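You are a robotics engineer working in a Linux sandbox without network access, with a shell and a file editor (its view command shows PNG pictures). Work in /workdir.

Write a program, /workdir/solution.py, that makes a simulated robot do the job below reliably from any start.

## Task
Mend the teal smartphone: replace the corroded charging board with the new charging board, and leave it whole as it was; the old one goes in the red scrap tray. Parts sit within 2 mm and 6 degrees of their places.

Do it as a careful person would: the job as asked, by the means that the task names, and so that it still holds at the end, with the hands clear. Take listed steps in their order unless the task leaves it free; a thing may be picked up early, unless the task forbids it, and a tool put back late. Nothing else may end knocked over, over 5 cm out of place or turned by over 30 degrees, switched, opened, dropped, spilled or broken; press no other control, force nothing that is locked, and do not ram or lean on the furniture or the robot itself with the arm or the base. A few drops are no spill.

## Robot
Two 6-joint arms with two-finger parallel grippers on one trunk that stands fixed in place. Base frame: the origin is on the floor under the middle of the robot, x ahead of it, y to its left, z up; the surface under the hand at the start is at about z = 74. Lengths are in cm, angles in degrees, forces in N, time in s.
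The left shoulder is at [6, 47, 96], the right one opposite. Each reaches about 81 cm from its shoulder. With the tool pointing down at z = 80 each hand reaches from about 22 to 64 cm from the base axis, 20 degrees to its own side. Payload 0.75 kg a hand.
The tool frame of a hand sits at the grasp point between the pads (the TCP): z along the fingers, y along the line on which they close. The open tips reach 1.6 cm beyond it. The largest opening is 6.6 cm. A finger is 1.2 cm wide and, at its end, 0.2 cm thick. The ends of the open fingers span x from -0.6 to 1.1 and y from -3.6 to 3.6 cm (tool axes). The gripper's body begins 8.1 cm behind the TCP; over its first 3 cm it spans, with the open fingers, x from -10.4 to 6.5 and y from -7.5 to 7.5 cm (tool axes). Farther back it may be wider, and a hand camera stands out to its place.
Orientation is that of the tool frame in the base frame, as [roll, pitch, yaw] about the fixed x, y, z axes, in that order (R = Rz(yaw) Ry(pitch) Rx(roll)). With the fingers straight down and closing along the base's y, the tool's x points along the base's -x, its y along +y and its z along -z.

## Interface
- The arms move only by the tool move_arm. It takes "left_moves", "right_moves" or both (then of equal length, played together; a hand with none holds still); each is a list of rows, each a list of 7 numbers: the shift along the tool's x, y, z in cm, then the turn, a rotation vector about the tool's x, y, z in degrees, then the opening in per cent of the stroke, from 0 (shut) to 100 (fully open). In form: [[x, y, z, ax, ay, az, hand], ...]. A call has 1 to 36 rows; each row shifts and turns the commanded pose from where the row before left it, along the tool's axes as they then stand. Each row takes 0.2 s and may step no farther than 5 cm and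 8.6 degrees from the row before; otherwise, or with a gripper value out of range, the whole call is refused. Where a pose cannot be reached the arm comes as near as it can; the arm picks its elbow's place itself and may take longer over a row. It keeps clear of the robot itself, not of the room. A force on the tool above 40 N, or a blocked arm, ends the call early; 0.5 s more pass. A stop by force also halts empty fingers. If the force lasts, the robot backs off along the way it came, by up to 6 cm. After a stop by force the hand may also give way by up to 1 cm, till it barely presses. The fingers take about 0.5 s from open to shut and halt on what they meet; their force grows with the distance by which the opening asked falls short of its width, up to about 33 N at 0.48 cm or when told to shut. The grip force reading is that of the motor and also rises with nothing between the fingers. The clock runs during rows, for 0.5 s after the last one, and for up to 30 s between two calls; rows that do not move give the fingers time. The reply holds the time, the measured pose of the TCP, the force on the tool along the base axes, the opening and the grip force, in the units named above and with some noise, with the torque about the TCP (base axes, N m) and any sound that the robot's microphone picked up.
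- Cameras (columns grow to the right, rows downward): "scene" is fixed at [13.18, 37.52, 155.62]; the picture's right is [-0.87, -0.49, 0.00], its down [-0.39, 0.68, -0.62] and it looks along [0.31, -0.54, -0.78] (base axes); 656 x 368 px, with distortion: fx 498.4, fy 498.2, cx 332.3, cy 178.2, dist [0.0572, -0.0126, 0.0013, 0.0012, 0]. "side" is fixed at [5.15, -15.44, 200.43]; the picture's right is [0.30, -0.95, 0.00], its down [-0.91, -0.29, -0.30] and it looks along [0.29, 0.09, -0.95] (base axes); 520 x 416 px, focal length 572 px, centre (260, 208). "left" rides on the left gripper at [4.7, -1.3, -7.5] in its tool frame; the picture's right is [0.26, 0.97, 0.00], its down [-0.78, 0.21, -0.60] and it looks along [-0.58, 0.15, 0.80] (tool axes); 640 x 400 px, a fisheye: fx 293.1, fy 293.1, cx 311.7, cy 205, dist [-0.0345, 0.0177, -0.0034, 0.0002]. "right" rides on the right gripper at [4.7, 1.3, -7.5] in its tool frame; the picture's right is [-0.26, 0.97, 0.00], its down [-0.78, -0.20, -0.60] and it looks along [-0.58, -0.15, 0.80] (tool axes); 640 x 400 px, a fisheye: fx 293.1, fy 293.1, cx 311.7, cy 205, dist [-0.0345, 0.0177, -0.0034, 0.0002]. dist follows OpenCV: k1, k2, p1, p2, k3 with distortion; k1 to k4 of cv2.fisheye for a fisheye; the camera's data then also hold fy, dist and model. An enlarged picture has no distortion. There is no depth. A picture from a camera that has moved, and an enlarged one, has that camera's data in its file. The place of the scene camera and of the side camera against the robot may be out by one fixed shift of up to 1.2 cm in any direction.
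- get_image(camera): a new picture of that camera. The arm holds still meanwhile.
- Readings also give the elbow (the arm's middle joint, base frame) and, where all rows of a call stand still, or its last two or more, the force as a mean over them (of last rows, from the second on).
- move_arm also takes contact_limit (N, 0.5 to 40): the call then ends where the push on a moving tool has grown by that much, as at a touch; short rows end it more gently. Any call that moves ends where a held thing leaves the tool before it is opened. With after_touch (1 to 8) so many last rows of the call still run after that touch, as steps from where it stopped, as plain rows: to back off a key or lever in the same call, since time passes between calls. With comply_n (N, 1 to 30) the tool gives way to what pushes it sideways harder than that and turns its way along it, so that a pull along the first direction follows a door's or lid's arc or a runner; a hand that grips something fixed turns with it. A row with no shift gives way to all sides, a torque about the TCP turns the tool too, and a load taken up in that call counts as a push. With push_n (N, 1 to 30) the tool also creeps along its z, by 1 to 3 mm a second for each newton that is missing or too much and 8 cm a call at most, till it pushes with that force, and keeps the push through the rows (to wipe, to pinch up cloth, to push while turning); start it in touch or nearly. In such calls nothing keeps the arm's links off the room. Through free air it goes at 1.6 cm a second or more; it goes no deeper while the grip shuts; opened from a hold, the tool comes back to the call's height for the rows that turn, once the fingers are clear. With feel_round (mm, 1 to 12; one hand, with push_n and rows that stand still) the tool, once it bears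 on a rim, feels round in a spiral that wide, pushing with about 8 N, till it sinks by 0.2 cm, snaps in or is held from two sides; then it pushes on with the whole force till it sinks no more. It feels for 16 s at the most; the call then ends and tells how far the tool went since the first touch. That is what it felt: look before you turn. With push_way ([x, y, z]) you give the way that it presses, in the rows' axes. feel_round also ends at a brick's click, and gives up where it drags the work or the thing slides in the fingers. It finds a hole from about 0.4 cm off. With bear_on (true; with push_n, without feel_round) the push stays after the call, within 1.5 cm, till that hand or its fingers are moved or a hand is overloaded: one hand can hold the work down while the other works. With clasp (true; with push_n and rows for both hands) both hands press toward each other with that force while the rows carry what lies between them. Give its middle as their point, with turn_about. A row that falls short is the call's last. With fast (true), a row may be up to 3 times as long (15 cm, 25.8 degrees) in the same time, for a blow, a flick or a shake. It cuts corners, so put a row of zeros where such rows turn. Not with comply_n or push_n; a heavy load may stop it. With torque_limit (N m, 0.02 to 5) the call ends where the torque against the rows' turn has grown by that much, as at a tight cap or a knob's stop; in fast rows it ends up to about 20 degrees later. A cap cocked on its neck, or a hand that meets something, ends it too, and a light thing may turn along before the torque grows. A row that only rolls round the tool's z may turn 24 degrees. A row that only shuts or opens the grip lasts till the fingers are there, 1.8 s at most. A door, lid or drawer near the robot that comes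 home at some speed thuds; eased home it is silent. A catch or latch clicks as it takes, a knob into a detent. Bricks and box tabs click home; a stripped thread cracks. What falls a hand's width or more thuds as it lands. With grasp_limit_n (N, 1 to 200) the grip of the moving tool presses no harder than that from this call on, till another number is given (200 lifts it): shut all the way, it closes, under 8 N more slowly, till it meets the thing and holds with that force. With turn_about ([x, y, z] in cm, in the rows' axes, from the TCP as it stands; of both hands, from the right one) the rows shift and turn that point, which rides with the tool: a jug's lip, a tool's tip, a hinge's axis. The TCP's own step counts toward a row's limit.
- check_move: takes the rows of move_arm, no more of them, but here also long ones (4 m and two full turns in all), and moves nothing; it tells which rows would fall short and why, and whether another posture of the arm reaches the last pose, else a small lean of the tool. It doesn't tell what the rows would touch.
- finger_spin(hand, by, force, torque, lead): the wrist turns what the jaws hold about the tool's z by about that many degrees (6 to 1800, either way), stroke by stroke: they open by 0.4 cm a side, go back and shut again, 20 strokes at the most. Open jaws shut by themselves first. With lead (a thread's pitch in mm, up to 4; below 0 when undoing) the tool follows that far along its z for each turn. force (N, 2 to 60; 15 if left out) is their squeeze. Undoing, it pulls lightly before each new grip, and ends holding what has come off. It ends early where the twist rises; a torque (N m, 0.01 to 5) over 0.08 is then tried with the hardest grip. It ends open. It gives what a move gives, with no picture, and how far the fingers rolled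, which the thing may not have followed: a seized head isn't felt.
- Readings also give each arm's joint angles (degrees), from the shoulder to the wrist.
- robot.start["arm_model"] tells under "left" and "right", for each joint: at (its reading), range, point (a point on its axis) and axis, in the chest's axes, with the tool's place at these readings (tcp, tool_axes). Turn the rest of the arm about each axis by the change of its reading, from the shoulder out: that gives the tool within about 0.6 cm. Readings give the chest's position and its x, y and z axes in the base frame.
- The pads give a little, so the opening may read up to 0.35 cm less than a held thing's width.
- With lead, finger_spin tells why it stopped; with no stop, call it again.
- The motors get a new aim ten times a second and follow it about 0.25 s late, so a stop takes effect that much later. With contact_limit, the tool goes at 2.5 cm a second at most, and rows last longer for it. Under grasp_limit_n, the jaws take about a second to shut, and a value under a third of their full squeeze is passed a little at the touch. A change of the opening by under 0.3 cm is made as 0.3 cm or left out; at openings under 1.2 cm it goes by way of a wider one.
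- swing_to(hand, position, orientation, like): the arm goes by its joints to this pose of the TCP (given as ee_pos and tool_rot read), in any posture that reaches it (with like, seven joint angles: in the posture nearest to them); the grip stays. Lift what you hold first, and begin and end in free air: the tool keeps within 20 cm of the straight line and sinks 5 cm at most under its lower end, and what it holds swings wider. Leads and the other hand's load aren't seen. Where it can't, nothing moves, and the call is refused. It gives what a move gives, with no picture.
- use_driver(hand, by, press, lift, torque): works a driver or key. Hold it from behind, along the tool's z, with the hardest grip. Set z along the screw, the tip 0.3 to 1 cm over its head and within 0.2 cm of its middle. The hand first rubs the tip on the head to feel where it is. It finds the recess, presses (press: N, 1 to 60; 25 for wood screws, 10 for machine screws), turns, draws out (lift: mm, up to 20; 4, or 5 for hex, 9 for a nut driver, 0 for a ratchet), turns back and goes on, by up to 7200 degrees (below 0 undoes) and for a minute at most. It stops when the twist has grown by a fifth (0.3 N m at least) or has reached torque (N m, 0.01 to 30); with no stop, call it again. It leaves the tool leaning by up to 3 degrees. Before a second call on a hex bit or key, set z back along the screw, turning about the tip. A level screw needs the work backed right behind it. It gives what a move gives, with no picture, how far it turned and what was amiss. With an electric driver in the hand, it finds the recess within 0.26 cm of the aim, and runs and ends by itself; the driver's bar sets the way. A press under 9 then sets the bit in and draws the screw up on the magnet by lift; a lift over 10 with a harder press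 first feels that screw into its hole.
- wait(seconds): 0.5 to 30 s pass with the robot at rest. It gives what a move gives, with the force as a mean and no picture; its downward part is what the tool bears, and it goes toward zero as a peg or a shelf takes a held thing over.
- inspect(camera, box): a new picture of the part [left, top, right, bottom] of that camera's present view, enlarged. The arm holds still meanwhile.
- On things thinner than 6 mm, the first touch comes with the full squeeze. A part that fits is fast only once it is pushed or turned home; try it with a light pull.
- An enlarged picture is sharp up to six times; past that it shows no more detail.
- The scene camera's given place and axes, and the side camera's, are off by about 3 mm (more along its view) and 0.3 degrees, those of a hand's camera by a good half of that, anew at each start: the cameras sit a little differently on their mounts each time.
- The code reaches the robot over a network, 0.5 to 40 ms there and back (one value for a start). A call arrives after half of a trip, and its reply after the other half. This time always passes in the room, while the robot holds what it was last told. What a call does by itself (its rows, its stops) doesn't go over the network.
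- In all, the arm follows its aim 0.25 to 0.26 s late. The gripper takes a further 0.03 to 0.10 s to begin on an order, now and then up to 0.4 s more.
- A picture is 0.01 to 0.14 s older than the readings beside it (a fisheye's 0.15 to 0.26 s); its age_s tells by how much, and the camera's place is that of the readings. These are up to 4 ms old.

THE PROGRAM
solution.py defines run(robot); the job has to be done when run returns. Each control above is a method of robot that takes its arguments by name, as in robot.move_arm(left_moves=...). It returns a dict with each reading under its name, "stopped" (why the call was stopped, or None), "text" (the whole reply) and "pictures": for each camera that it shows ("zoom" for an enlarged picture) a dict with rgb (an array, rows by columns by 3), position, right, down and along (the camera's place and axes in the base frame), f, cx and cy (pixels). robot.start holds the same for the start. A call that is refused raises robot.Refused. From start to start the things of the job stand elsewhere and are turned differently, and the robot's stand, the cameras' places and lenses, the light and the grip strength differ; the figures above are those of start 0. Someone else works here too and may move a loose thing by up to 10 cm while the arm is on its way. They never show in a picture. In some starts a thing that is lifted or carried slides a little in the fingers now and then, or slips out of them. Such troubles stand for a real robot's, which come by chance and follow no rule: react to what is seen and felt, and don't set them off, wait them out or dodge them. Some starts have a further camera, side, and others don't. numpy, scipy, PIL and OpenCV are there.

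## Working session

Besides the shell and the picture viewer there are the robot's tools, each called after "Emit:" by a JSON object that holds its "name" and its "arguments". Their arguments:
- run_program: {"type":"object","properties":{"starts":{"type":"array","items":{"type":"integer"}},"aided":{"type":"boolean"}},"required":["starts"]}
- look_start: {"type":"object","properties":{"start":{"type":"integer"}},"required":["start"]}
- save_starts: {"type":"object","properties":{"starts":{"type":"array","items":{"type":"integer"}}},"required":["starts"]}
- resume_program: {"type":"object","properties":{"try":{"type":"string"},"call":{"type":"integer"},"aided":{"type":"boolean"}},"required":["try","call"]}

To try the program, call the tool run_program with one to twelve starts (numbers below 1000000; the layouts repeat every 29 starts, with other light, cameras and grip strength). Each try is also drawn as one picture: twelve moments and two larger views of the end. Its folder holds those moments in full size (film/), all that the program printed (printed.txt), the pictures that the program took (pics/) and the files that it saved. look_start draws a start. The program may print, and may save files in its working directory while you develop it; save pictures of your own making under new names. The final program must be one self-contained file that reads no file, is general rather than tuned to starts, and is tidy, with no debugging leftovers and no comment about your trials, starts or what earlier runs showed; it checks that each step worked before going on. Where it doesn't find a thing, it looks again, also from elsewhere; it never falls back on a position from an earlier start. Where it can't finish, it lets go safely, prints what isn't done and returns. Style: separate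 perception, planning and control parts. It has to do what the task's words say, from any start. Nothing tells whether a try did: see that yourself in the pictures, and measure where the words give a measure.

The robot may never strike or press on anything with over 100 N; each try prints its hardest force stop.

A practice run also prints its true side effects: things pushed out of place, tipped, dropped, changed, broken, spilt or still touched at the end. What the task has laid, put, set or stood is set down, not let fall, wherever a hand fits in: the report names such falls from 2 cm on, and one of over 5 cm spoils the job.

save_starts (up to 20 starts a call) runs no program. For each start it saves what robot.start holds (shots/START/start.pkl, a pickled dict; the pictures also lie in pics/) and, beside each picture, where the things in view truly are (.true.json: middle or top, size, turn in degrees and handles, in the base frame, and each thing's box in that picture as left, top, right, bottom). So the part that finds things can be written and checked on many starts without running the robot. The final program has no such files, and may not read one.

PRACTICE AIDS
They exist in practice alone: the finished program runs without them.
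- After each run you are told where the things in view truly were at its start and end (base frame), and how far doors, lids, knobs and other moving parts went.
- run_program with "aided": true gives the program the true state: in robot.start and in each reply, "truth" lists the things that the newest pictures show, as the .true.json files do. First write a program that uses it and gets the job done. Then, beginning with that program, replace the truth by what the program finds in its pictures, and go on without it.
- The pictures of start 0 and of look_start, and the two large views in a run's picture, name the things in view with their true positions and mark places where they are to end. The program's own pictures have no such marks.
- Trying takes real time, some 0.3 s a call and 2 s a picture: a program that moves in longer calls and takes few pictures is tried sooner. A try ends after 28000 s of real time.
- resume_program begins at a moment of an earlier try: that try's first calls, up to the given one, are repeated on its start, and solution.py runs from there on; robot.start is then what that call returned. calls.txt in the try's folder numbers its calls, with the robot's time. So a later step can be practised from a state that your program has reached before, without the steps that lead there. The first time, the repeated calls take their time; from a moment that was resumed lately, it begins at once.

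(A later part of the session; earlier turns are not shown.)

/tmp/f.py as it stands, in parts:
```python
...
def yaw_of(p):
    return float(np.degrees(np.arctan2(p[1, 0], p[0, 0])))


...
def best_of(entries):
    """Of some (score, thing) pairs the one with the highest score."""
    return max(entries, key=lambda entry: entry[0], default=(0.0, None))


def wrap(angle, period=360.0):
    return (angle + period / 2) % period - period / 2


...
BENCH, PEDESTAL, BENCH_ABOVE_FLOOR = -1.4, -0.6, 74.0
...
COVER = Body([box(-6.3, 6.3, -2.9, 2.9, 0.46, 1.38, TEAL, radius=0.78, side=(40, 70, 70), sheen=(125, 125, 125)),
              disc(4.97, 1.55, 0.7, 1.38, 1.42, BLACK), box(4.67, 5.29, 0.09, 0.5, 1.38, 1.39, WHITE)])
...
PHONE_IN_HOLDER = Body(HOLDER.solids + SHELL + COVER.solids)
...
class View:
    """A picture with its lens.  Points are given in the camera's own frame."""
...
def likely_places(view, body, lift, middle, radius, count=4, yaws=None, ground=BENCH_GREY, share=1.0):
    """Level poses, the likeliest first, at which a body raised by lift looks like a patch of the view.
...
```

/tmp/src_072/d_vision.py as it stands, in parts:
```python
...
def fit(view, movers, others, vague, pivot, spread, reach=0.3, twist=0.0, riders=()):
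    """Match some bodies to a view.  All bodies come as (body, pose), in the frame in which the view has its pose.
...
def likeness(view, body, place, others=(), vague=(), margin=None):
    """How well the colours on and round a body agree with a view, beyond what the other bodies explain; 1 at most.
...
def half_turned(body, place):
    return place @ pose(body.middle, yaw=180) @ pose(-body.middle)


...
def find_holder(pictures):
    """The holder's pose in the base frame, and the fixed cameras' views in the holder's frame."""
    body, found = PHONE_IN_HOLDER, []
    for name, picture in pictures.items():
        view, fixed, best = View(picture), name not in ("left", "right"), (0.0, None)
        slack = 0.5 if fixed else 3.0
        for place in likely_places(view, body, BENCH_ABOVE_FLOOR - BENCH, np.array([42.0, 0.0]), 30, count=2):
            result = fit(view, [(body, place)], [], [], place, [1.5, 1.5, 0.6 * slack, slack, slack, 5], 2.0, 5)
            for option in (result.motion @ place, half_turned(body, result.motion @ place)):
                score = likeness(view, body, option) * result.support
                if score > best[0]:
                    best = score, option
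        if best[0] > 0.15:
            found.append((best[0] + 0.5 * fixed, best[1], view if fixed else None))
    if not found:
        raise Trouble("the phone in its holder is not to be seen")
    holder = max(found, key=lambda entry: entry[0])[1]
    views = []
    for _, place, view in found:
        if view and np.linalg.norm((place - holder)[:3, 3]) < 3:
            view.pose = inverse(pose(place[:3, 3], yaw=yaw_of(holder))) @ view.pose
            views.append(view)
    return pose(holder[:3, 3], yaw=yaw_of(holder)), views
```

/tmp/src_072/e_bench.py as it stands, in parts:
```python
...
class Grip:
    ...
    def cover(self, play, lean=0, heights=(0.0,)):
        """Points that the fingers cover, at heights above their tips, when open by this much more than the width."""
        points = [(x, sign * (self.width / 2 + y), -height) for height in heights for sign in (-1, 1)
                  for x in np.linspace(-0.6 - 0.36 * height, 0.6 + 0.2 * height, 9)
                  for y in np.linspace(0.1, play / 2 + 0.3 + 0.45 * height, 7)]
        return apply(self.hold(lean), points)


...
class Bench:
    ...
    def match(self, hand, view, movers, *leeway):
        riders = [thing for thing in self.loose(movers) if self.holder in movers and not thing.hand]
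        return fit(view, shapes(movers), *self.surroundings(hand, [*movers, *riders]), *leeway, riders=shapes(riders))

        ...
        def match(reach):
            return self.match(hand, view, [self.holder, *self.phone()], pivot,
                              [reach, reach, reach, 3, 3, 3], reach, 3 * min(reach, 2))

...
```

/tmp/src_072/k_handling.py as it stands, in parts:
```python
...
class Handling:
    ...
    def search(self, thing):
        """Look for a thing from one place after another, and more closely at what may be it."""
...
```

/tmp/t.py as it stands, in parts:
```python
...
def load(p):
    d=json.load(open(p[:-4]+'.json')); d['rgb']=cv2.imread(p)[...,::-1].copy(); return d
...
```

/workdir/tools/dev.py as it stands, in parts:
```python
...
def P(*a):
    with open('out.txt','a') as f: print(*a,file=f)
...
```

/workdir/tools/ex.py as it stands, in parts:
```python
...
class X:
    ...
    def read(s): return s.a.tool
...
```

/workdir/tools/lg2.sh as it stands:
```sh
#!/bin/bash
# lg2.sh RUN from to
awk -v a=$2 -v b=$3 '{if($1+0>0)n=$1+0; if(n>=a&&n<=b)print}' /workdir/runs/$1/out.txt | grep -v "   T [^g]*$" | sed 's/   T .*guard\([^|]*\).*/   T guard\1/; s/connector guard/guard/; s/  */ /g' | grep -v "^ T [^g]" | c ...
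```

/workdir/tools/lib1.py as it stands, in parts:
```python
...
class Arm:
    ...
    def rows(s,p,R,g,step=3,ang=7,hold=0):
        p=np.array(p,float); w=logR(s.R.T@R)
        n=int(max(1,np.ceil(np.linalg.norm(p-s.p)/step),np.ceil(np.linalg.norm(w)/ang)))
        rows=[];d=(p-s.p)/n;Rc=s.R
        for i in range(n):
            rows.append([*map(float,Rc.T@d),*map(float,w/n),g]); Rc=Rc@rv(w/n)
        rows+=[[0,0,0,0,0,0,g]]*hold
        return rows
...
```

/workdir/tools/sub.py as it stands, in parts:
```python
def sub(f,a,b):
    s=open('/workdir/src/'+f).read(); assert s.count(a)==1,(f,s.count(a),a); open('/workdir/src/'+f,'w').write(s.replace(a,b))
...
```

```bash
cd /workdir; tools/lg2.sh 073_start1021 0 62 | cut -c1-190; python3 - <<'EOF'
import cv2,numpy as np
ims=[cv2.imread('/workdir/runs/072_start1021/pics/'+n+'.png') for n in ('030_left','038_zoom','042_zoom','053_left','066_zoom','069_zoom')]
ims=[cv2.resize(i,(600,int(600*i.shape[0]/i.shape[1])),interpolation=cv2.INTER_AREA) for i in ims]
ims=[np.pad(i,((0,600-i.shape[0]),(0,0),(0,0))) for i in ims]
cv2.imwrite('/workdir/view/a.png',np.vstack([np.hstack(ims[:3]),np.hstack(ims[3:])]))
EOF
```

```text
===== 0 look over the bench call 0 real 0 cpu 1
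6 TROUBLE the phone in its holder is not to be seen
14 TROUBLE the phone in its holder is not to be seen
25 calibrate 0.9 [-0.1 0.09 0.22]
27 survey ribbed mat 0.15 [ 0.34 -11.88 0.04] yaw -0.1
27 survey scrap tray 1.01 [ 4.92 13.86 -0.14] yaw 89.8
27 survey new board 0.77 [-0.82 12.6 -0.57] yaw -0.2
27 spot back cover [-17. 0. -0.92] 0.0 1
27 spot battery [-13.25 7.75 -1.14] 0.0 1
27 spot charging coil [-14.25 -8. -1.12] 0.0 1
27 spot link cable [-14.25 13.25 -1.15] 0.0 1
27 spot guard [-18. 6.5 -1.2] 90.0 1
27 spot loudspeaker [-18. -6.25 -1.05] 0.0 1
===== 1 take out the back cover call 27 real 85 cpu 34
36 pick back cover 1.07 [ 0. 0.03 -0.99] | l tip [-1.39 0.03 1.83] F [ 1. -1. -6.] gap 6.6 off [-1.9 0.1]
40 pick back cover 0.0 [-0.02 -0.01 -0.05] | l tip [-1.36 -0.01 0.89] F [-3. 2. 2.] gap 6.6 off [-0. 0.3]
41 relaxed [-0.05 0.02 -0.05]
42 !! ['heard: pop'] None
42 grip 10 0 0.8 [-0.07 0.01 -0.07] | l tip [-1.32 0.02 0.91] F [-7. 8. 0.] gap 5.73 off [-0.5 0.3]
43 lift 0.45 [0.02 0. 0.38]
44 lift 1.0 [0.01 0. 0.87]
48 spot check back cover 5869 0 0
52 set back cover 0.05 | l tip [-18.33 0.06 -0.9 ] F [-7. 10. 11.] gap 5.73 off [1.2 0.1]
58 resembles back cover 0.9
58 lies back cover [-16.9 0.07 -0.94] 0.28 0.66
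 T guard -5,-0.6,1 y0 t0 z0.8 
===== 2 take out the charging coil call 58 real 140 cpu 36
```

View /workdir/view/a.png

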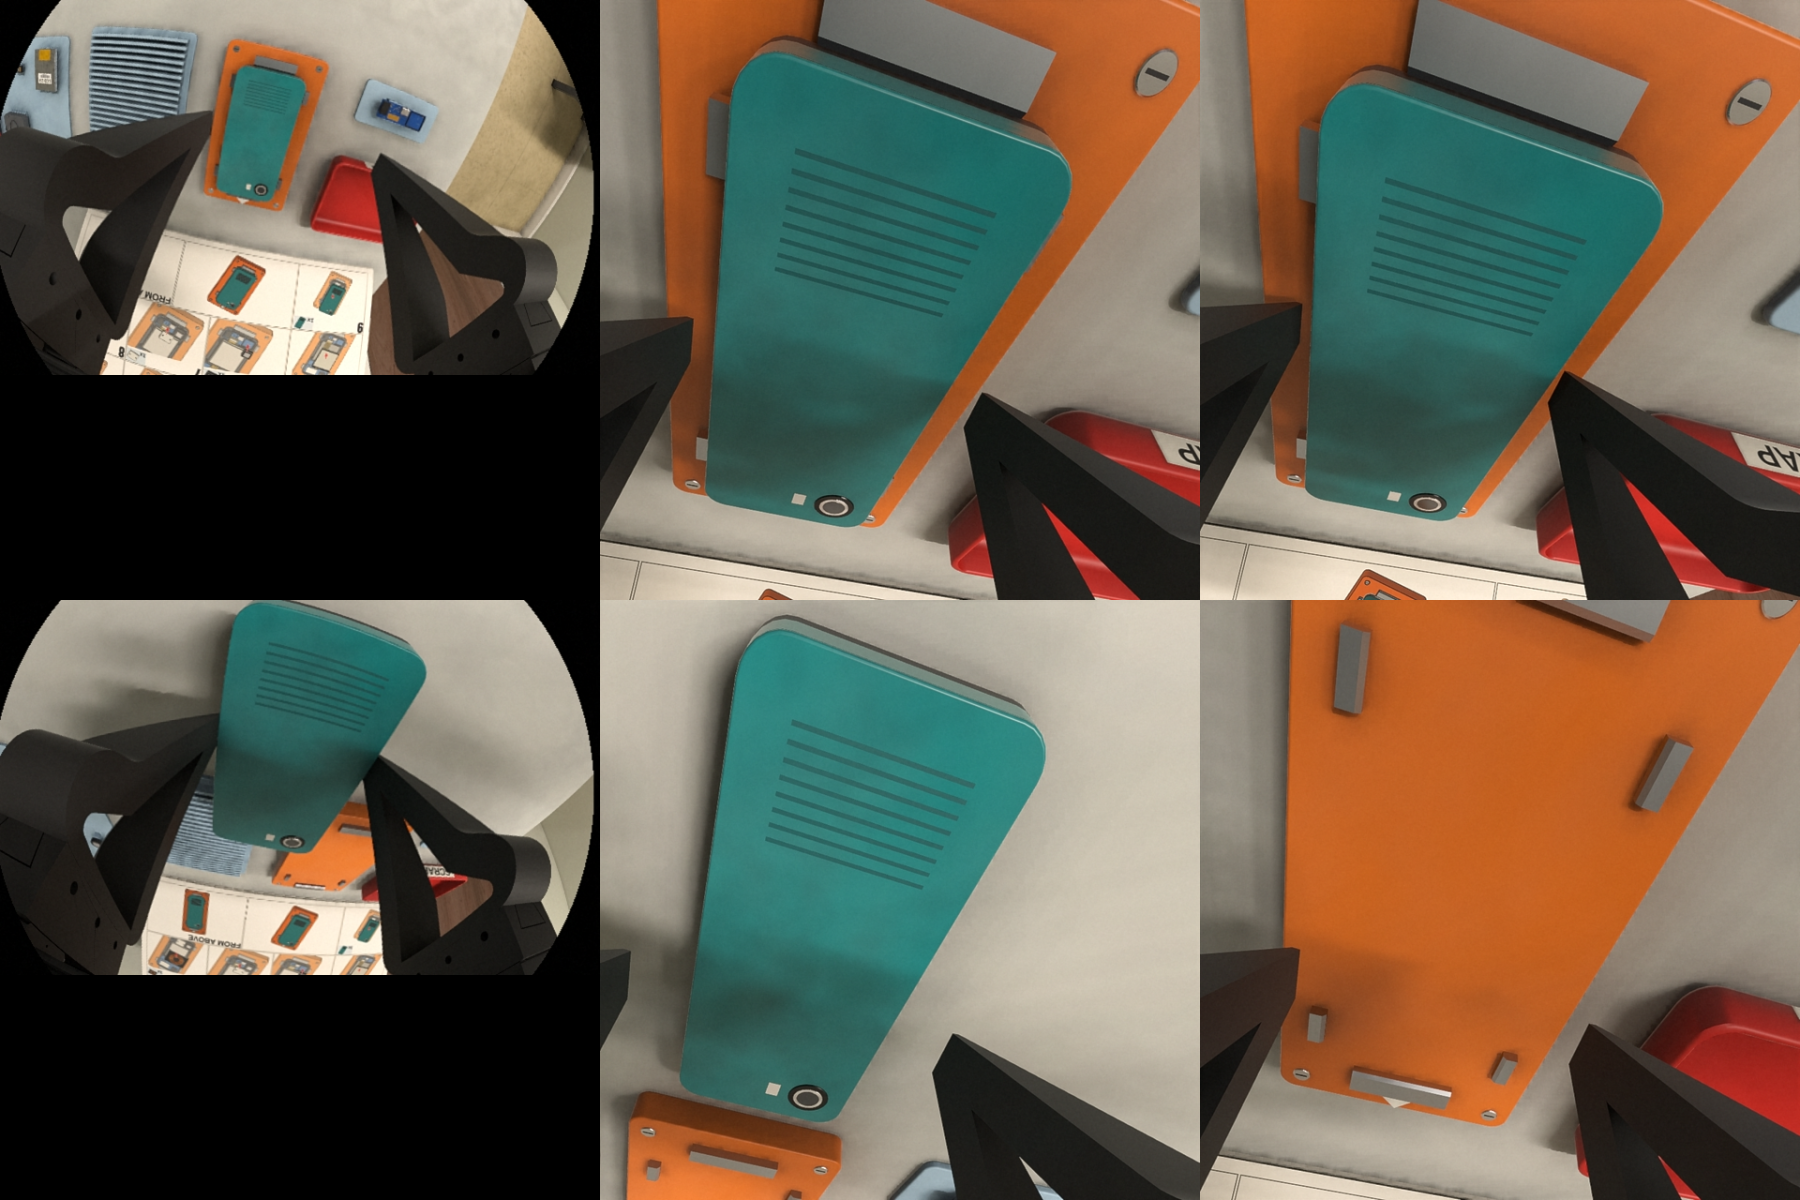

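```bash
cd /workdir; cat > solution.py <<'EOF'
def run(robot):
    s = robot.start
    print([l for l in s.get("text", "").split("\n") if l.startswith(("heard", "stopped"))])
    print({k: s[k] for k in ("time_s", "left_ee_pos", "left_tool_rot", "left_force", "left_finger_gap", "left_grip_force")})
    for t in s.get("truth", []):
        if "cover" in str(t.get("name")) or "frame" in str(t.get("name")):
            print(t)
EOF
```

```text
(no output)
```

Emit:
{"name": "resume_program", "arguments": {"try": "072_start1021", "call": 39, "aided": true}}

```text
start 1021: the program ran to its end; ended at 74 s after 0 calls; force stops 0; side effects: sp cover is still touched; picture: runs/074_start1021/film.png
truly, at the start (base frame, cm): new charging board middle [43.0, 18.0, 75.3], turned -90.0 degrees; smartphone frame middle [48.8, 5.5, 76.0], turned -90.0 degrees; teal back cover middle [48.8, 5.5, 76.3], turned -90.0 degrees; scrap top [53.5, 19.5, 74.4], turned -90.0 degrees; red scrap tray middle [53.5, 19.5, 75.1], turned -90.0 degrees; display module middle [45.5, -21.2, 75.3], turned -90.0 degrees; earpiece capsule middle [45.5, -27.3, 75.3], turned -90.0 degrees; round loudspeaker middle [56.0, -21.2, 75.4], turned -90.0 degrees; grey chassis middle [58.0, -29.0, 75.7], turned -90.0 degrees; rubber keypad middle [45.5, -38.0, 75.4], turned -90.0 degrees; smartphone leaflet middle [74.3, 4.4, 87.3], turned -89.0 degrees
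truly, at the end (base frame, cm): new charging board middle [43.0, 18.0, 75.3], turned -90.0 degrees; smartphone frame middle [48.8, 5.5, 76.0], turned -90.0 degrees; teal back cover middle [48.8, 5.5, 76.3], turned -90.0 degrees; scrap top [53.5, 19.5, 74.4], turned -90.0 degrees; red scrap tray middle [53.5, 19.5, 75.1], turned -90.0 degrees; rubber keypad middle [45.5, -38.0, 75.4], turned -90.0 degrees; white torch lamp middle [45.5, -32.0, 75.4], turned -90.0 degrees; earpiece capsule middle [45.5, -27.3, 75.3], turned -90.0 degrees; smartphone leaflet middle [74.3, 4.4, 87.3], turned -89.0 degrees; display module middle [45.5, -21.2, 75.3], turned -90.0 degrees; round loudspeaker middle [56.0, -21.2, 75.4], turned -90.0 degrees; front housing middle [58.0, -38.0, 75.6], turned -90.0 degrees; grey chassis middle [58.0, -29.0, 75.7], turned -90.0 degrees; green main board middle [58.0, -58.0, 75.3], turned -90.0 degrees; yellow battery middle [45.5, -72.2, 75.4], turned -90.0 degrees
[]
{'time_s': 74.5, 'left_ee_pos': [47.07, 4.68, 78.06], 'left_tool_rot': [179.7, 17.2, 178.3], 'left_force': [10.2, -14.1, 2.2], 'left_finger_gap': 5.73, 'left_grip_force': 30.4}
{'name': 'smartphone frame', 'centre': [48.8, 5.5, 76.0], 'size': [5.8, 12.6, 1.1], 'yaw': -90.0, 'tilt': 0, 'foot_top_z': [75.4, 76.5]}
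{'name': 'teal back cover', 'centre': [48.8, 5.5, 76.3], 'size': [5.8, 12.6, 1.0], 'yaw': -90.0, 'tilt': 0, 'foot_top_z': [75.9, 76.8]}
```

Emit:
{"name": "resume_program", "arguments": {"try": "072_start1021", "call": 40, "aided": true}}

```text
start 1021: the program ran to its end; ended at 76 s after 0 calls; force stops 0; side effects: sp cover is still touched; picture: runs/075_start1021/film.png
truly, at the start (base frame, cm): new charging board middle [43.0, 18.0, 75.3], turned -90.0 degrees; smartphone frame middle [48.8, 5.5, 76.0], turned -90.0 degrees; teal back cover middle [48.8, 5.5, 76.3], turned -90.0 degrees; scrap top [53.5, 19.5, 74.4], turned -90.0 degrees; red scrap tray middle [53.5, 19.5, 75.1], turned -90.0 degrees; display module middle [45.5, -21.2, 75.3], turned -90.0 degrees; earpiece capsule middle [45.5, -27.3, 75.3], turned -90.0 degrees; round loudspeaker middle [56.0, -21.2, 75.4], turned -90.0 degrees; grey chassis middle [58.0, -29.0, 75.7], turned -90.0 degrees; rubber keypad middle [45.5, -38.0, 75.4], turned -90.0 degrees; smartphone leaflet middle [74.3, 4.4, 87.3], turned -89.0 degrees
truly, at the end (base frame, cm): new charging board middle [43.0, 18.0, 75.3], turned -90.0 degrees; smartphone frame middle [48.8, 5.5, 76.0], turned -90.0 degrees; teal back cover middle [48.8, 5.5, 76.4], turned -90.0 degrees; scrap top [53.5, 19.5, 74.4], turned -90.0 degrees; red scrap tray middle [53.5, 19.5, 75.1], turned -90.0 degrees; rubber keypad middle [45.5, -38.0, 75.4], turned -90.0 degrees; white torch lamp middle [45.5, -32.0, 75.4], turned -90.0 degrees; earpiece capsule middle [45.5, -27.3, 75.3], turned -90.0 degrees; smartphone leaflet middle [74.3, 4.4, 87.3], turned -89.0 degrees; display module middle [45.5, -21.2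, 75.3], turned -90.0 degrees; round loudspeaker middle [56.0, -21.2, 75.4], turned -90.0 degrees; front housing middle [58.0, -38.0, 75.6], turned -90.0 degrees; grey chassis middle [58.0, -29.0, 75.7], turned -90.0 degrees; green main board middle [58.0, -58.0, 75.3], turned -90.0 degrees; yellow battery middle [45.5, -72.2, 75.4], turned -90.0 degrees
['heard: pop']
{'time_s': 75.8, 'left_ee_pos': [47.03, 4.73, 78.1], 'left_tool_rot': [179.8, 17.2, 178.3], 'left_force': [7.0, -8.1, -13.0], 'left_finger_gap': 5.73, 'left_grip_force': 29.9}
{'name': 'smartphone frame', 'centre': [48.8, 5.5, 76.0], 'size': [5.8, 12.6, 1.1], 'yaw': -90.0, 'tilt': 0, 'foot_top_z': [75.4, 76.5]}
{'name': 'teal back cover', 'centre': [48.8, 5.5, 76.4], 'size': [5.8, 12.6, 1.0], 'yaw': -90.0, 'tilt': 0, 'foot_top_z': [75.9, 76.8]}
```

Emit:
{"name": "resume_program", "arguments": {"try": "072_start1021", "call": 41, "aided": true}}

```text
start 1021: the program ran to its end; ended at 77 s after 0 calls; force stops 0; side effects: sp cover is still touched; picture: runs/076_start1021/film.png
truly, at the start (base frame, cm): new charging board middle [43.0, 18.0, 75.3], turned -90.0 degrees; smartphone frame middle [48.8, 5.5, 76.0], turned -90.0 degrees; teal back cover middle [48.8, 5.5, 76.3], turned -90.0 degrees; scrap top [53.5, 19.5, 74.4], turned -90.0 degrees; red scrap tray middle [53.5, 19.5, 75.1], turned -90.0 degrees; display module middle [45.5, -21.2, 75.3], turned -90.0 degrees; earpiece capsule middle [45.5, -27.3, 75.3], turned -90.0 degrees; round loudspeaker middle [56.0, -21.2, 75.4], turned -90.0 degrees; grey chassis middle [58.0, -29.0, 75.7], turned -90.0 degrees; rubber keypad middle [45.5, -38.0, 75.4], turned -90.0 degrees; smartphone leaflet middle [74.3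, 4.4, 87.3], turned -89.0 degrees
truly, at the end (base frame, cm): new charging board middle [43.0, 18.0, 75.3], turned -90.0 degrees; smartphone frame middle [48.6, 5.7, 76.5], turned -90.0 degrees; teal back cover middle [48.6, 5.7, 76.8], turned -90.0 degrees; scrap top [53.5, 19.5, 74.4], turned -90.0 degrees; red scrap tray middle [53.5, 19.5, 75.1], turned -90.0 degrees; rubber keypad middle [45.5, -38.0, 75.4], turned -90.0 degrees; white torch lamp middle [45.5, -32.0, 75.4], turned -90.0 degrees; earpiece capsule middle [45.5, -27.3, 75.3], turned -90.0 degrees; smartphone leaflet middle [74.3, 4.4, 87.3], turned -89.0 degrees; display module middle [45.5, -21.2, 75.3], turned -90.0 degrees; round loudspeaker middle [56.0, -21.2, 75.4], turned -90.0 degrees; front housing middle [58.0, -38.0, 75.6], turned -90.0 degrees; grey chassis middle [58.0, -29.0, 75.7], turned -90.0 degrees; green main board middle [58.0, -58.0, 75.3], turned -90.0 degrees; yellow battery middle [45.5, -72.2, 75.4], turned -90.0 degrees
[]
{'time_s': 77.3, 'left_ee_pos': [46.91, 4.91, 78.58], 'left_tool_rot': [179.1, 16.8, 178.1], 'left_force': [1.7, -2.2, -10.4], 'left_finger_gap': 5.73, 'left_grip_force': 29.9}
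{'name': 'smartphone frame', 'centre': [48.6, 5.7, 76.5], 'size': [5.8, 12.6, 1.1], 'yaw': -90.0, 'tilt': 0, 'foot_top_z': [75.9, 77.0]}
{'name': 'teal back cover', 'centre': [48.6, 5.7, 76.8], 'size': [5.8, 12.6, 1.0], 'yaw': -90.0, 'tilt': 0, 'foot_top_z': [76.3, 77.3]}
```

```bash
cd /workdir; cat > /tmp/pops.py <<'EOF'
import glob,re,collections,pickle,numpy as np
C=collections.Counter(); rows=[]
for d in sorted(glob.glob('runs/0[3-7]*_start*/out.txt')):
    t=open(d).read()
    m=re.search(r'===== 1 take out the back cover.*?(=====|$)',t,re.S)
    if not m: continue
    L=m.group(0).split('\n')
    g=[l for l in L if re.match(r'\d+ grip ',l)]
    if not g: continue
    gc=int(g[-1].split()[0])
    pops=[(int(l.split()[0])-gc,l.count('pop')) for l in L if '!!' in l and 'pop' in l]
    fr=any(' frame ' in l or 'twisted' in l for l in L)
    C[(tuple(pops),fr)]+=1
    if fr or sum(p[1] for p in pops)!=1: rows.append((d.split('/')[1],pops,fr))
for k,v in C.most_common(): print(k,v)
print(rows)
# frame pops by step
C=collections.Counter()
for d in sorted(glob.glob('runs/0[3-7]*_start*/out.txt')):
    for s in open(d).read().split('===== ')[1:]:
        if re.search(r'^\d+ (frame|twisted) ',s,re.M): C[s.split(' call')[0]]+=1
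print(C)
EOF
python3 /tmp/pops.py; python3 - <<'EOF'
import pickle,numpy as np
D=pickle.load(open('/workdir/runs/073_start1021/dev.pkl','rb'));n0=D['n']-len(D['calls'])
for c in range(41,46):
    k,a,r=D['calls'][c-n0-1]; print(c,k,a if k!='move_arm' else np.array(a['left_moves']).round(2).tolist(),r.get('left_force'),r.get('left_ft_torque'))
EOF
```

```text
(((1, 1),), False) 92
(((0, 1),), False) 58
(((0, 1),), True) 3
(((0, 2),), True) 3
(((-36, 1),), False) 2
(((-52, 1),), False) 2
(((0, 1), (2, 1)), False) 2
(((-30, 1),), False) 1
(((-27, 1),), False) 1
(((-53, 1),), True) 1
(((-34, 1),), False) 1
(((-51, 1),), False) 1
(((-32, 1),), False) 1
[('038_start158', [(0, 1)], True), ('039_start170', [(0, 2)], True), ('052_start2037', [(0, 1)], True), ('053_start2049', [(-53, 1)], True), ('054_start2060', [(0, 2)], True), ('055_start2071', [(0, 2)], True), ('065_start2084', [(0, 1)], True), ('066_start2090', [(0, 1), (2, 1)], False), ('069_start2099', [(0, 1), (2, 1)], False)]
Counter({'7 put the corroded board in the scrap tray': 4})
41 move_arm [[-0.22, -0.12, -0.48, 0.41, -0.33, -0.08, 100.0]] [-7.9, 7.9, 0.6] [-0.23, -0.07, -0.03]
42 move_arm [[0.0, 0.0, 0.0, 0.0, 0.0, 0.0, 0.0], [0.0, 0.0, 0.0, 0.0, 0.0, 0.0, 0.0]] [-6.9, 7.6, 0.2] [-0.25, -0.05, -0.04]
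43 move_arm [[-0.74, -0.29, -1.74, 1.0, -1.1, -0.13, 0.0], [-0.02, -0.0, -0.11, -0.0, -0.0, -0.0, 0.0], [-0.02, -0.0, -0.11, -0.0, -0.0, -0.0, 0.0], [-0.03, -0.0, -0.11, -0.0, -0.0, -0.0, 0.0]] [12.1, -13.3, -7.6] [-0.09, -0.19, -0.04]
44 move_arm [[0.02, 0.04, -0.08, -0.15, 0.13, -0.02, 0.0], [-0.03, -0.0, -0.15, 0.03, -0.03, 0.03, 0.0], [-0.03, -0.0, -0.15, 0.03, -0.02, 0.02, 0.0], [-0.03, -0.0, -0.16, 0.03, -0.03, 0.02, 0.0]] [8.9, -10.9, -7.6] [-0.2, -0.27, -0.03]
45 move_arm [[-0.29, -0.1, -0.93, 0.1, -0.04, -0.13, 0.0], [-0.21, 0.01, -0.92, 0.01, 0.0, 0.0, 0.0]] [1.2, -0.3, -8.1] [-0.21, -0.29, -0.07]
```

```bash
cd /workdir; tools/lg2.sh 069_start2099 0 60 | grep -A12 " grip " | cut -c1-170; cat > solution.py <<'EOF'
import numpy as np
from scipy.spatial.transform import Rotation as R
def run(robot):
    s = robot.start
    Rt = R.from_euler("xyz", s["left_tool_rot"], degrees=True).as_matrix()
    def go(shift=(0,0,0), rot=(0,0,0), n=1):
        row = [*map(float, Rt.T @ np.array(shift, float)), *map(float, Rt.T @ np.array(rot, float)), 0]
        r = robot.move_arm(left_moves=[row] * n)
        T = {t["name"][:6]: (t["centre"], t["tilt"], t["yaw"]) for t in r.get("truth", []) if "cover" in t["name"] or "smartphone frame" in t["name"]}
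        print(shift, rot, [l for l in r["text"].split("\n") if l.startswith(("heard", "stopped"))], r["left_force"], r["left_ft_torque"], r["left_tool_rot"], T)
    for k in range(4):
        go(rot=(0, 0, 2))
    go(rot=(0, 0, -8))
    for k in range(4):
        go((0, 0, 0.7), n=1)
EOF
```

```text
23 grip 15 0 0.8 [-0.03 -0.02 0.03] | r tip [-1.33 -0.01 0.85] F [ 9. 12. 2.] gap 5.73 off [-0.4 0.6]
24 !! ['heard: snap'] None
24 lift 0.45 [ 0.01 -0.02 0.05]
25 !! ['heard: pop'] None
25 lift 1.0 [-0.03 -0.05 0.39]
26 lift 2.0 [-0.03 -0.16 1.82]
30 spot check back cover 5778 0 0
34 set back cover -0.05 | r tip [-18.44 -3.7 -1.06] F [-4. -8. 11.] gap 5.73 off [1.3 0.4]
40 resembles back cover 0.94
40 lies back cover [-17.1 -3.68 -0.89] 0.4 0.44
 T guard -5,-0.6,1 y0 t0 z0.8 
===== 2 take out the charging coil call 40 real 258 cpu 37
49 pick charging coil 0.78 [ 0. 0.04 -0.8 ] | r tip [-0.69 0.05 1.74] F [ 2. 4. -3.] gap 5.79 off [-1.4 0.4]
--
54 grip 15 0 0.8 [-0.01 0.03 0.02] | r tip [-0.66 0.04 0.91] F [-6. -7. 1.] gap 4.96 off [-0.5 0.6]
55 lift 0.45 [-0.07 -0.06 0.34]
56 lift 1.0 [-0.07 -0.14 0.91]
60 spot check charging coil 2991 0 1525
```

Emit:
{"name": "resume_program", "arguments": {"try": "072_start1021", "call": 39, "aided": true}}

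```text
start 1021: the program ran to its end; ended at 81 s after 9 calls; force stops 0; side effects: sp cover is still touched; picture: runs/077_start1021/film.png
truly, at the start (base frame, cm): new charging board middle [43.0, 18.0, 75.3], turned -90.0 degrees; smartphone frame middle [48.8, 5.5, 76.0], turned -90.0 degrees; teal back cover middle [48.8, 5.5, 76.3], turned -90.0 degrees; scrap top [53.5, 19.5, 74.4], turned -90.0 degrees; red scrap tray middle [53.5, 19.5, 75.1], turned -90.0 degrees; display module middle [45.5, -21.2, 75.3], turned -90.0 degrees; earpiece capsule middle [45.5, -27.3, 75.3], turned -90.0 degrees; round loudspeaker middle [56.0, -21.2, 75.4], turned -90.0 degrees; grey chassis middle [58.0, -29.0, 75.7], turned -90.0 degrees; rubber keypad middle [45.5, -38.0, 75.4], turned -90.0 degrees; smartphone leaflet middle [74.3, 4.4, 87.3], turned -89.0 degrees
truly, at the end (base frame, cm): new charging board middle [43.0, 18.0, 75.3], turned -90.0 degrees; white battery middle [47.8, 5.6, 76.2], turned -90.0 degrees; charging coil middle [48.0, 5.6, 76.4], turned -91.0 degrees; smartphone frame middle [48.8, 5.5, 76.1], turned -90.0 degrees; teal back cover middle [48.5, 5.8, 77.1], turned -91.0 degrees; corroded charging board middle [43.8, 5.5, 76.1], turned -90.0 degrees; scrap top [53.5, 19.5, 74.4], turned -90.0 degrees; red scrap tray middle [53.5, 19.5, 75.1], turned -90.0 degrees; rubber keypad middle [45.5, -38.0, 75.4], turned -90.0 degrees; white torch lamp middle [45.5, -32.0, 75.4], turned -90.0 degrees; earpiece capsule middle [45.5, -27.3, 75.3], turned -90.0 degrees; smartphone leaflet middle [74.3, 4.4, 87.3], turned -89.0 degrees; display module middle [45.5, -21.2, 75.3], turned -90.0 degrees; round loudspeaker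 middle [56.0, -21.2, 75.4], turned -90.0 degrees; front housing middle [58.0, -38.0, 75.6], turned -90.0 degrees; grey chassis middle [58.0, -29.0, 75.7], turned -90.0 degrees
(0, 0, 0) (0, 0, 2) [] [2.7, -2.4, -0.3] [-0.46, 0.11, -0.46] [179.6, 17.4, 178.4] {'smartp': ([48.8, 5.5, 76.0], 0, -90.0), 'teal b': ([48.8, 5.5, 76.3], 0, -90.0)}
(0, 0, 0) (0, 0, 2) ['heard: pop'] [-12.5, 17.8, 0.1] [-0.57, -0.09, -1.0] [179.1, 17.4, 178.8] {'smartp': ([48.8, 5.5, 76.0], 0, -90.0), 'teal b': ([48.8, 5.5, 76.4], 0, -90.0)}
(0, 0, 0) (0, 0, 2) ['heard: pop'] [-12.9, 17.1, 0.4] [-0.33, -0.14, -1.02] [178.8, 17.7, -179.5] {'smartp': ([48.8, 5.5, 76.1], 0, -90.0), 'teal b': ([48.8, 5.5, 76.5], 0, -89.0)}
(0, 0, 0) (0, 0, 2) [] [-14.7, 18.7, 1.1] [-0.34, -0.15, -1.39] [178.4, 17.6, -179.5] {'smartp': ([48.8, 5.5, 76.1], 0, -90.0), 'teal b': ([48.8, 5.5, 76.5], 1, -89.0)}
(0, 0, 0) (0, 0, -8) [] [9.4, -13.5, 5.0] [0.58, 0.23, 0.56] [179.6, 17.4, 179.4] {'smartp': ([48.8, 5.5, 76.1], 0, -90.0), 'teal b': ([48.8, 5.5, 76.4], 0, -90.0)}
(0, 0, 0.7) (0, 0, 0) [] [6.3, -8.4, -1.9] [-0.17, -0.22, 0.38] [179.6, 17.2, 178.8] {'smartp': ([48.8, 5.5, 76.1], 0, -90.0), 'teal b': ([48.8, 5.5, 76.4], 0, -90.0)}
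(0, 0, 0.7) (0, 0, 0) [] [1.3, -2.8, -7.9] [-0.39, -0.26, 0.01] [179.3, 16.9, 178.2] {'smartp': ([48.8, 5.5, 76.1], 0, -90.0), 'teal b': ([48.8, 5.5, 76.5], 0, -91.0)}
(0, 0, 0.7) (0, 0, 0) [] [3.6, -5.4, -7.1] [-0.31, -0.26, -0.11] [178.5, 16.5, 177.5] {'smartp': ([48.8, 5.5, 76.1], 0, -90.0), 'teal b': ([48.6, 5.7, 76.8], 1, -91.0)}
(0, 0, 0.7) (0, 0, 0) [] [5.0, -6.4, -9.5] [-0.24, -0.25, -0.11] [178.1, 16.2, 177.6] {'smartp': ([48.8, 5.5, 76.1], 0, -90.0), 'teal b': ([48.5, 5.8, 77.1], 2, -91.0)}
```

```bash
cd /workdir; cat > /tmp/t.py <<'EOF'
import sys,glob,json,os,cv2,numpy as np,time,re
sys.path.insert(0,'/tmp'); import f
from f import *
from multiprocessing import Pool
cv2.setNumThreads(1)
def load(p):
    d=json.load(open(p[:-4]+'.json')); d['rgb']=cv2.imread(p)[...,::-1].copy(); return d
body=PHONE_IN_HOLDER
def one(p):
    view=View(load(p)); out=[]
    for share in (1.0,0.3):
        pl=likely_places(view, body, 75.4, np.array([42.0, 0.0]), 30, count=8,yaws=range(0,180,6),share=share)
        ok=[i for i,q in enumerate(pl) if abs((q[0,3]-43.8+2.5)%5-2.5)<1.6 and abs((q[1,3]-0.5+2.5)%5-2.5)<1.6 and 42<q[0,3]<56 and abs(wrap(yaw_of(q),180))<10]
        out.append(ok[0] if ok else -1)
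    return p,out
ps=[]
for r in ('072','069','067','055','054','052','040'):
    for d in sorted(glob.glob(f'runs/{r}_start*')):
        ps+=[p for p in glob.glob(d+'/pics/00[3-6]_s*.png')]
print(len(ps))
with Pool(2) as P: R=P.map(one,ps)
import collections
for k in ('scene','side'):
    print(k,collections.Counter(tuple(o) for p,o in R if k in p).most_common())
EOF
time python3 /tmp/t.py
```

```text
165
scene [((0, 0), 44), ((-1, -1), 15), ((-1, 0), 5), ((-1, 1), 5), ((0, 1), 2), ((6, -1), 1), ((2, 0), 1), ((1, 0), 1), ((3, 0), 1), ((-1, 6), 1), ((4, -1), 1), ((1, 1), 1), ((4, 0), 1), ((3, 1), 1), ((2, 1), 1), ((6, 0), 1), ((-1, 2), 1), ((1, 2), 1)]
side [((0, 0), 80), ((4, -1), 1)]
real	1m35.948s
user	3m4.116s
sys	0m0.688s
```

```bash
cd /workdir; cat > /tmp/e.py <<'EOF'
exec(open('tools/sub.py').read())
sub('d_vision.py','''        for place in likely_places(view, body, BENCH_ABOVE_FLOOR - BENCH, np.array([42.0, 0.0]), 30, count=2):
            result = fit(view, [(body, place)], [], [], place, [1.5, 1.5, 0.6 * slack, slack, slack, 5], 2.0, 5)
            for option in (result.motion @ place, half_turned(body, result.motion @ place)):
                score = likeness(view, body, option) * result.support
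                if score > best[0]:
                    best = score, option
        if best[0] > 0.15:
            found.append((best[0] + 0.5 * fixed, best[1], view if fixed else None))
''','''        for share in (0.3, 1.0):
            for place in likely_places(view, body, BENCH_ABOVE_FLOOR - BENCH, ahead, 30, 2, range(0, 180, 6), share=share):
                result = fit(view, [(body, place)], [], [], place, [1.5, 1.5, 0.6 * slack, slack, slack, 5], 2.0, 5)
                place = result.motion @ place
                best = best_of([best, (likeness(view, body, place) * result.support, place)])
        if best[0] > 0.15:
            ends = best[1], half_turned(body, best[1])
            place = max(ends, key=lambda option: likeness(view, COVER, option, margin=-0.35))
            found.append((best[0] + 0.5 * fixed, place, view if fixed else None))
''')
sub('d_vision.py','body, found = PHONE_IN_HOLDER, []','body, ahead, found = PHONE_IN_HOLDER, np.array([42.0, 0.0]), []')
EOF
python3 /tmp/e.py; tools/final.sh /tmp/f.py
cat > /tmp/t.py <<'EOF'
import sys,glob,json,os,cv2,numpy as np,time,re
sys.path.insert(0,'/tmp'); import f
from f import *
from multiprocessing import Pool
cv2.setNumThreads(1)
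def load(p):
    d=json.load(open(p[:-4]+'.json')); d['rgb']=cv2.imread(p)[...,::-1].copy(); return d
def one(p):
    d=load(p); t=time.time()
    try: h,_=find_holder({p.split('_')[-1][:-4]:d})
    except Trouble: return p,None
    v=View(d); b=PHONE_IN_HOLDER
    g=h if abs(yaw_of(h))<90 else half_turned(b,h)
    return p,(h[:3,3],yaw_of(h),likeness(v,b,g),likeness(v,b,g)-likeness(v,b,half_turned(b,g)),likeness(v,COVER,g,margin=-0.35),likeness(v,COVER,half_turned(b,g),margin=-0.35),time.time()-t)
ps=[]
for r in ('072','069','067','055','054'):
    for d in sorted(glob.glob(f'runs/{r}_start*')):
        ps+=[p for p in glob.glob(d+'/pics/00[3-6]_s*.png')]
        ps+=[p for p in glob.glob(d+'/pics/000_right.png')]
with Pool(2) as P: R=P.map(one,ps)
import pickle; pickle.dump(R,open('/tmp/R.pkl','wb'))
for k in ('scene','side','right'):
    L=[(p,o) for p,o in R if k in p]; F=[(p,o) for p,o in L if o]
    print(k,len(L),'found',len(F),'time',np.mean([o[-1] for p,o in F]).round(1))
    print('  whole diff',np.percentile([o[3] for p,o in F],[0,5,50]).round(3),' cover diff',np.percentile([o[4]-o[5] for p,o in F],[0,5,20,50]).round(2))
    for p,o in F:
        x,y,z=o[0]
        if abs(o[1])>10 or not 42<x<56 or (k!='right' and (abs((x-43.8+2.5)%5-2.5)>1.6 or abs((y-.5+2.5)%5-2.5)>1.6)): print('  BAD',p,o[0].round(1),np.round(o[1:],2))
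EOF
time python3 /tmp/t.py
```

```text
scene 60 found 39 time 2.8
  whole diff [-0.006 -0.005  0.006]  cover diff [-0.12 -0.08  0.23  0.45]
  BAD runs/069_start2110/pics/003_scene.png [ 50.  -11.3  75.4] [-1.27  0.61  0.01  0.29  0.    2.51]
  BAD runs/067_start2097/pics/003_scene.png [49.  -3.7 75.4] [-1.7971e+02  5.4000e-01 -1.0000e-02  0.0000e+00  1.0000e-01  2.7100e+00]
  BAD runs/055_start2074/pics/003_scene.png [49.6 -7.9 75.4] [-1.7973e+02  5.9000e-01 -1.0000e-02  4.0000e-02  1.2000e-01  2.8900e+00]
  BAD runs/054_start2064/pics/003_scene.png [49.3 -4.7 75.4] [-1.7984e+02  5.4000e-01 -1.0000e-02  8.0000e-02  2.0000e-01  2.8800e+00]
side 57 found 56 time 2.5
  whole diff [0.006 0.006 0.007]  cover diff [0.51 0.55 0.58 0.63]
right 60 found 57 time 3.0
  whole diff [-0.     0.     0.009]  cover diff [-0.    0.01  0.09  0.14]
  BAD runs/072_start1015/pics/000_right.png [49.  -4.4 75.4] [ 1.7776e+02  6.3000e-01 -0.0000e+00  8.0000e-02  9.0000e-02  3.0200e+00]
real	4m5.770s
user	7m56.971s
sys	0m1.042s
```

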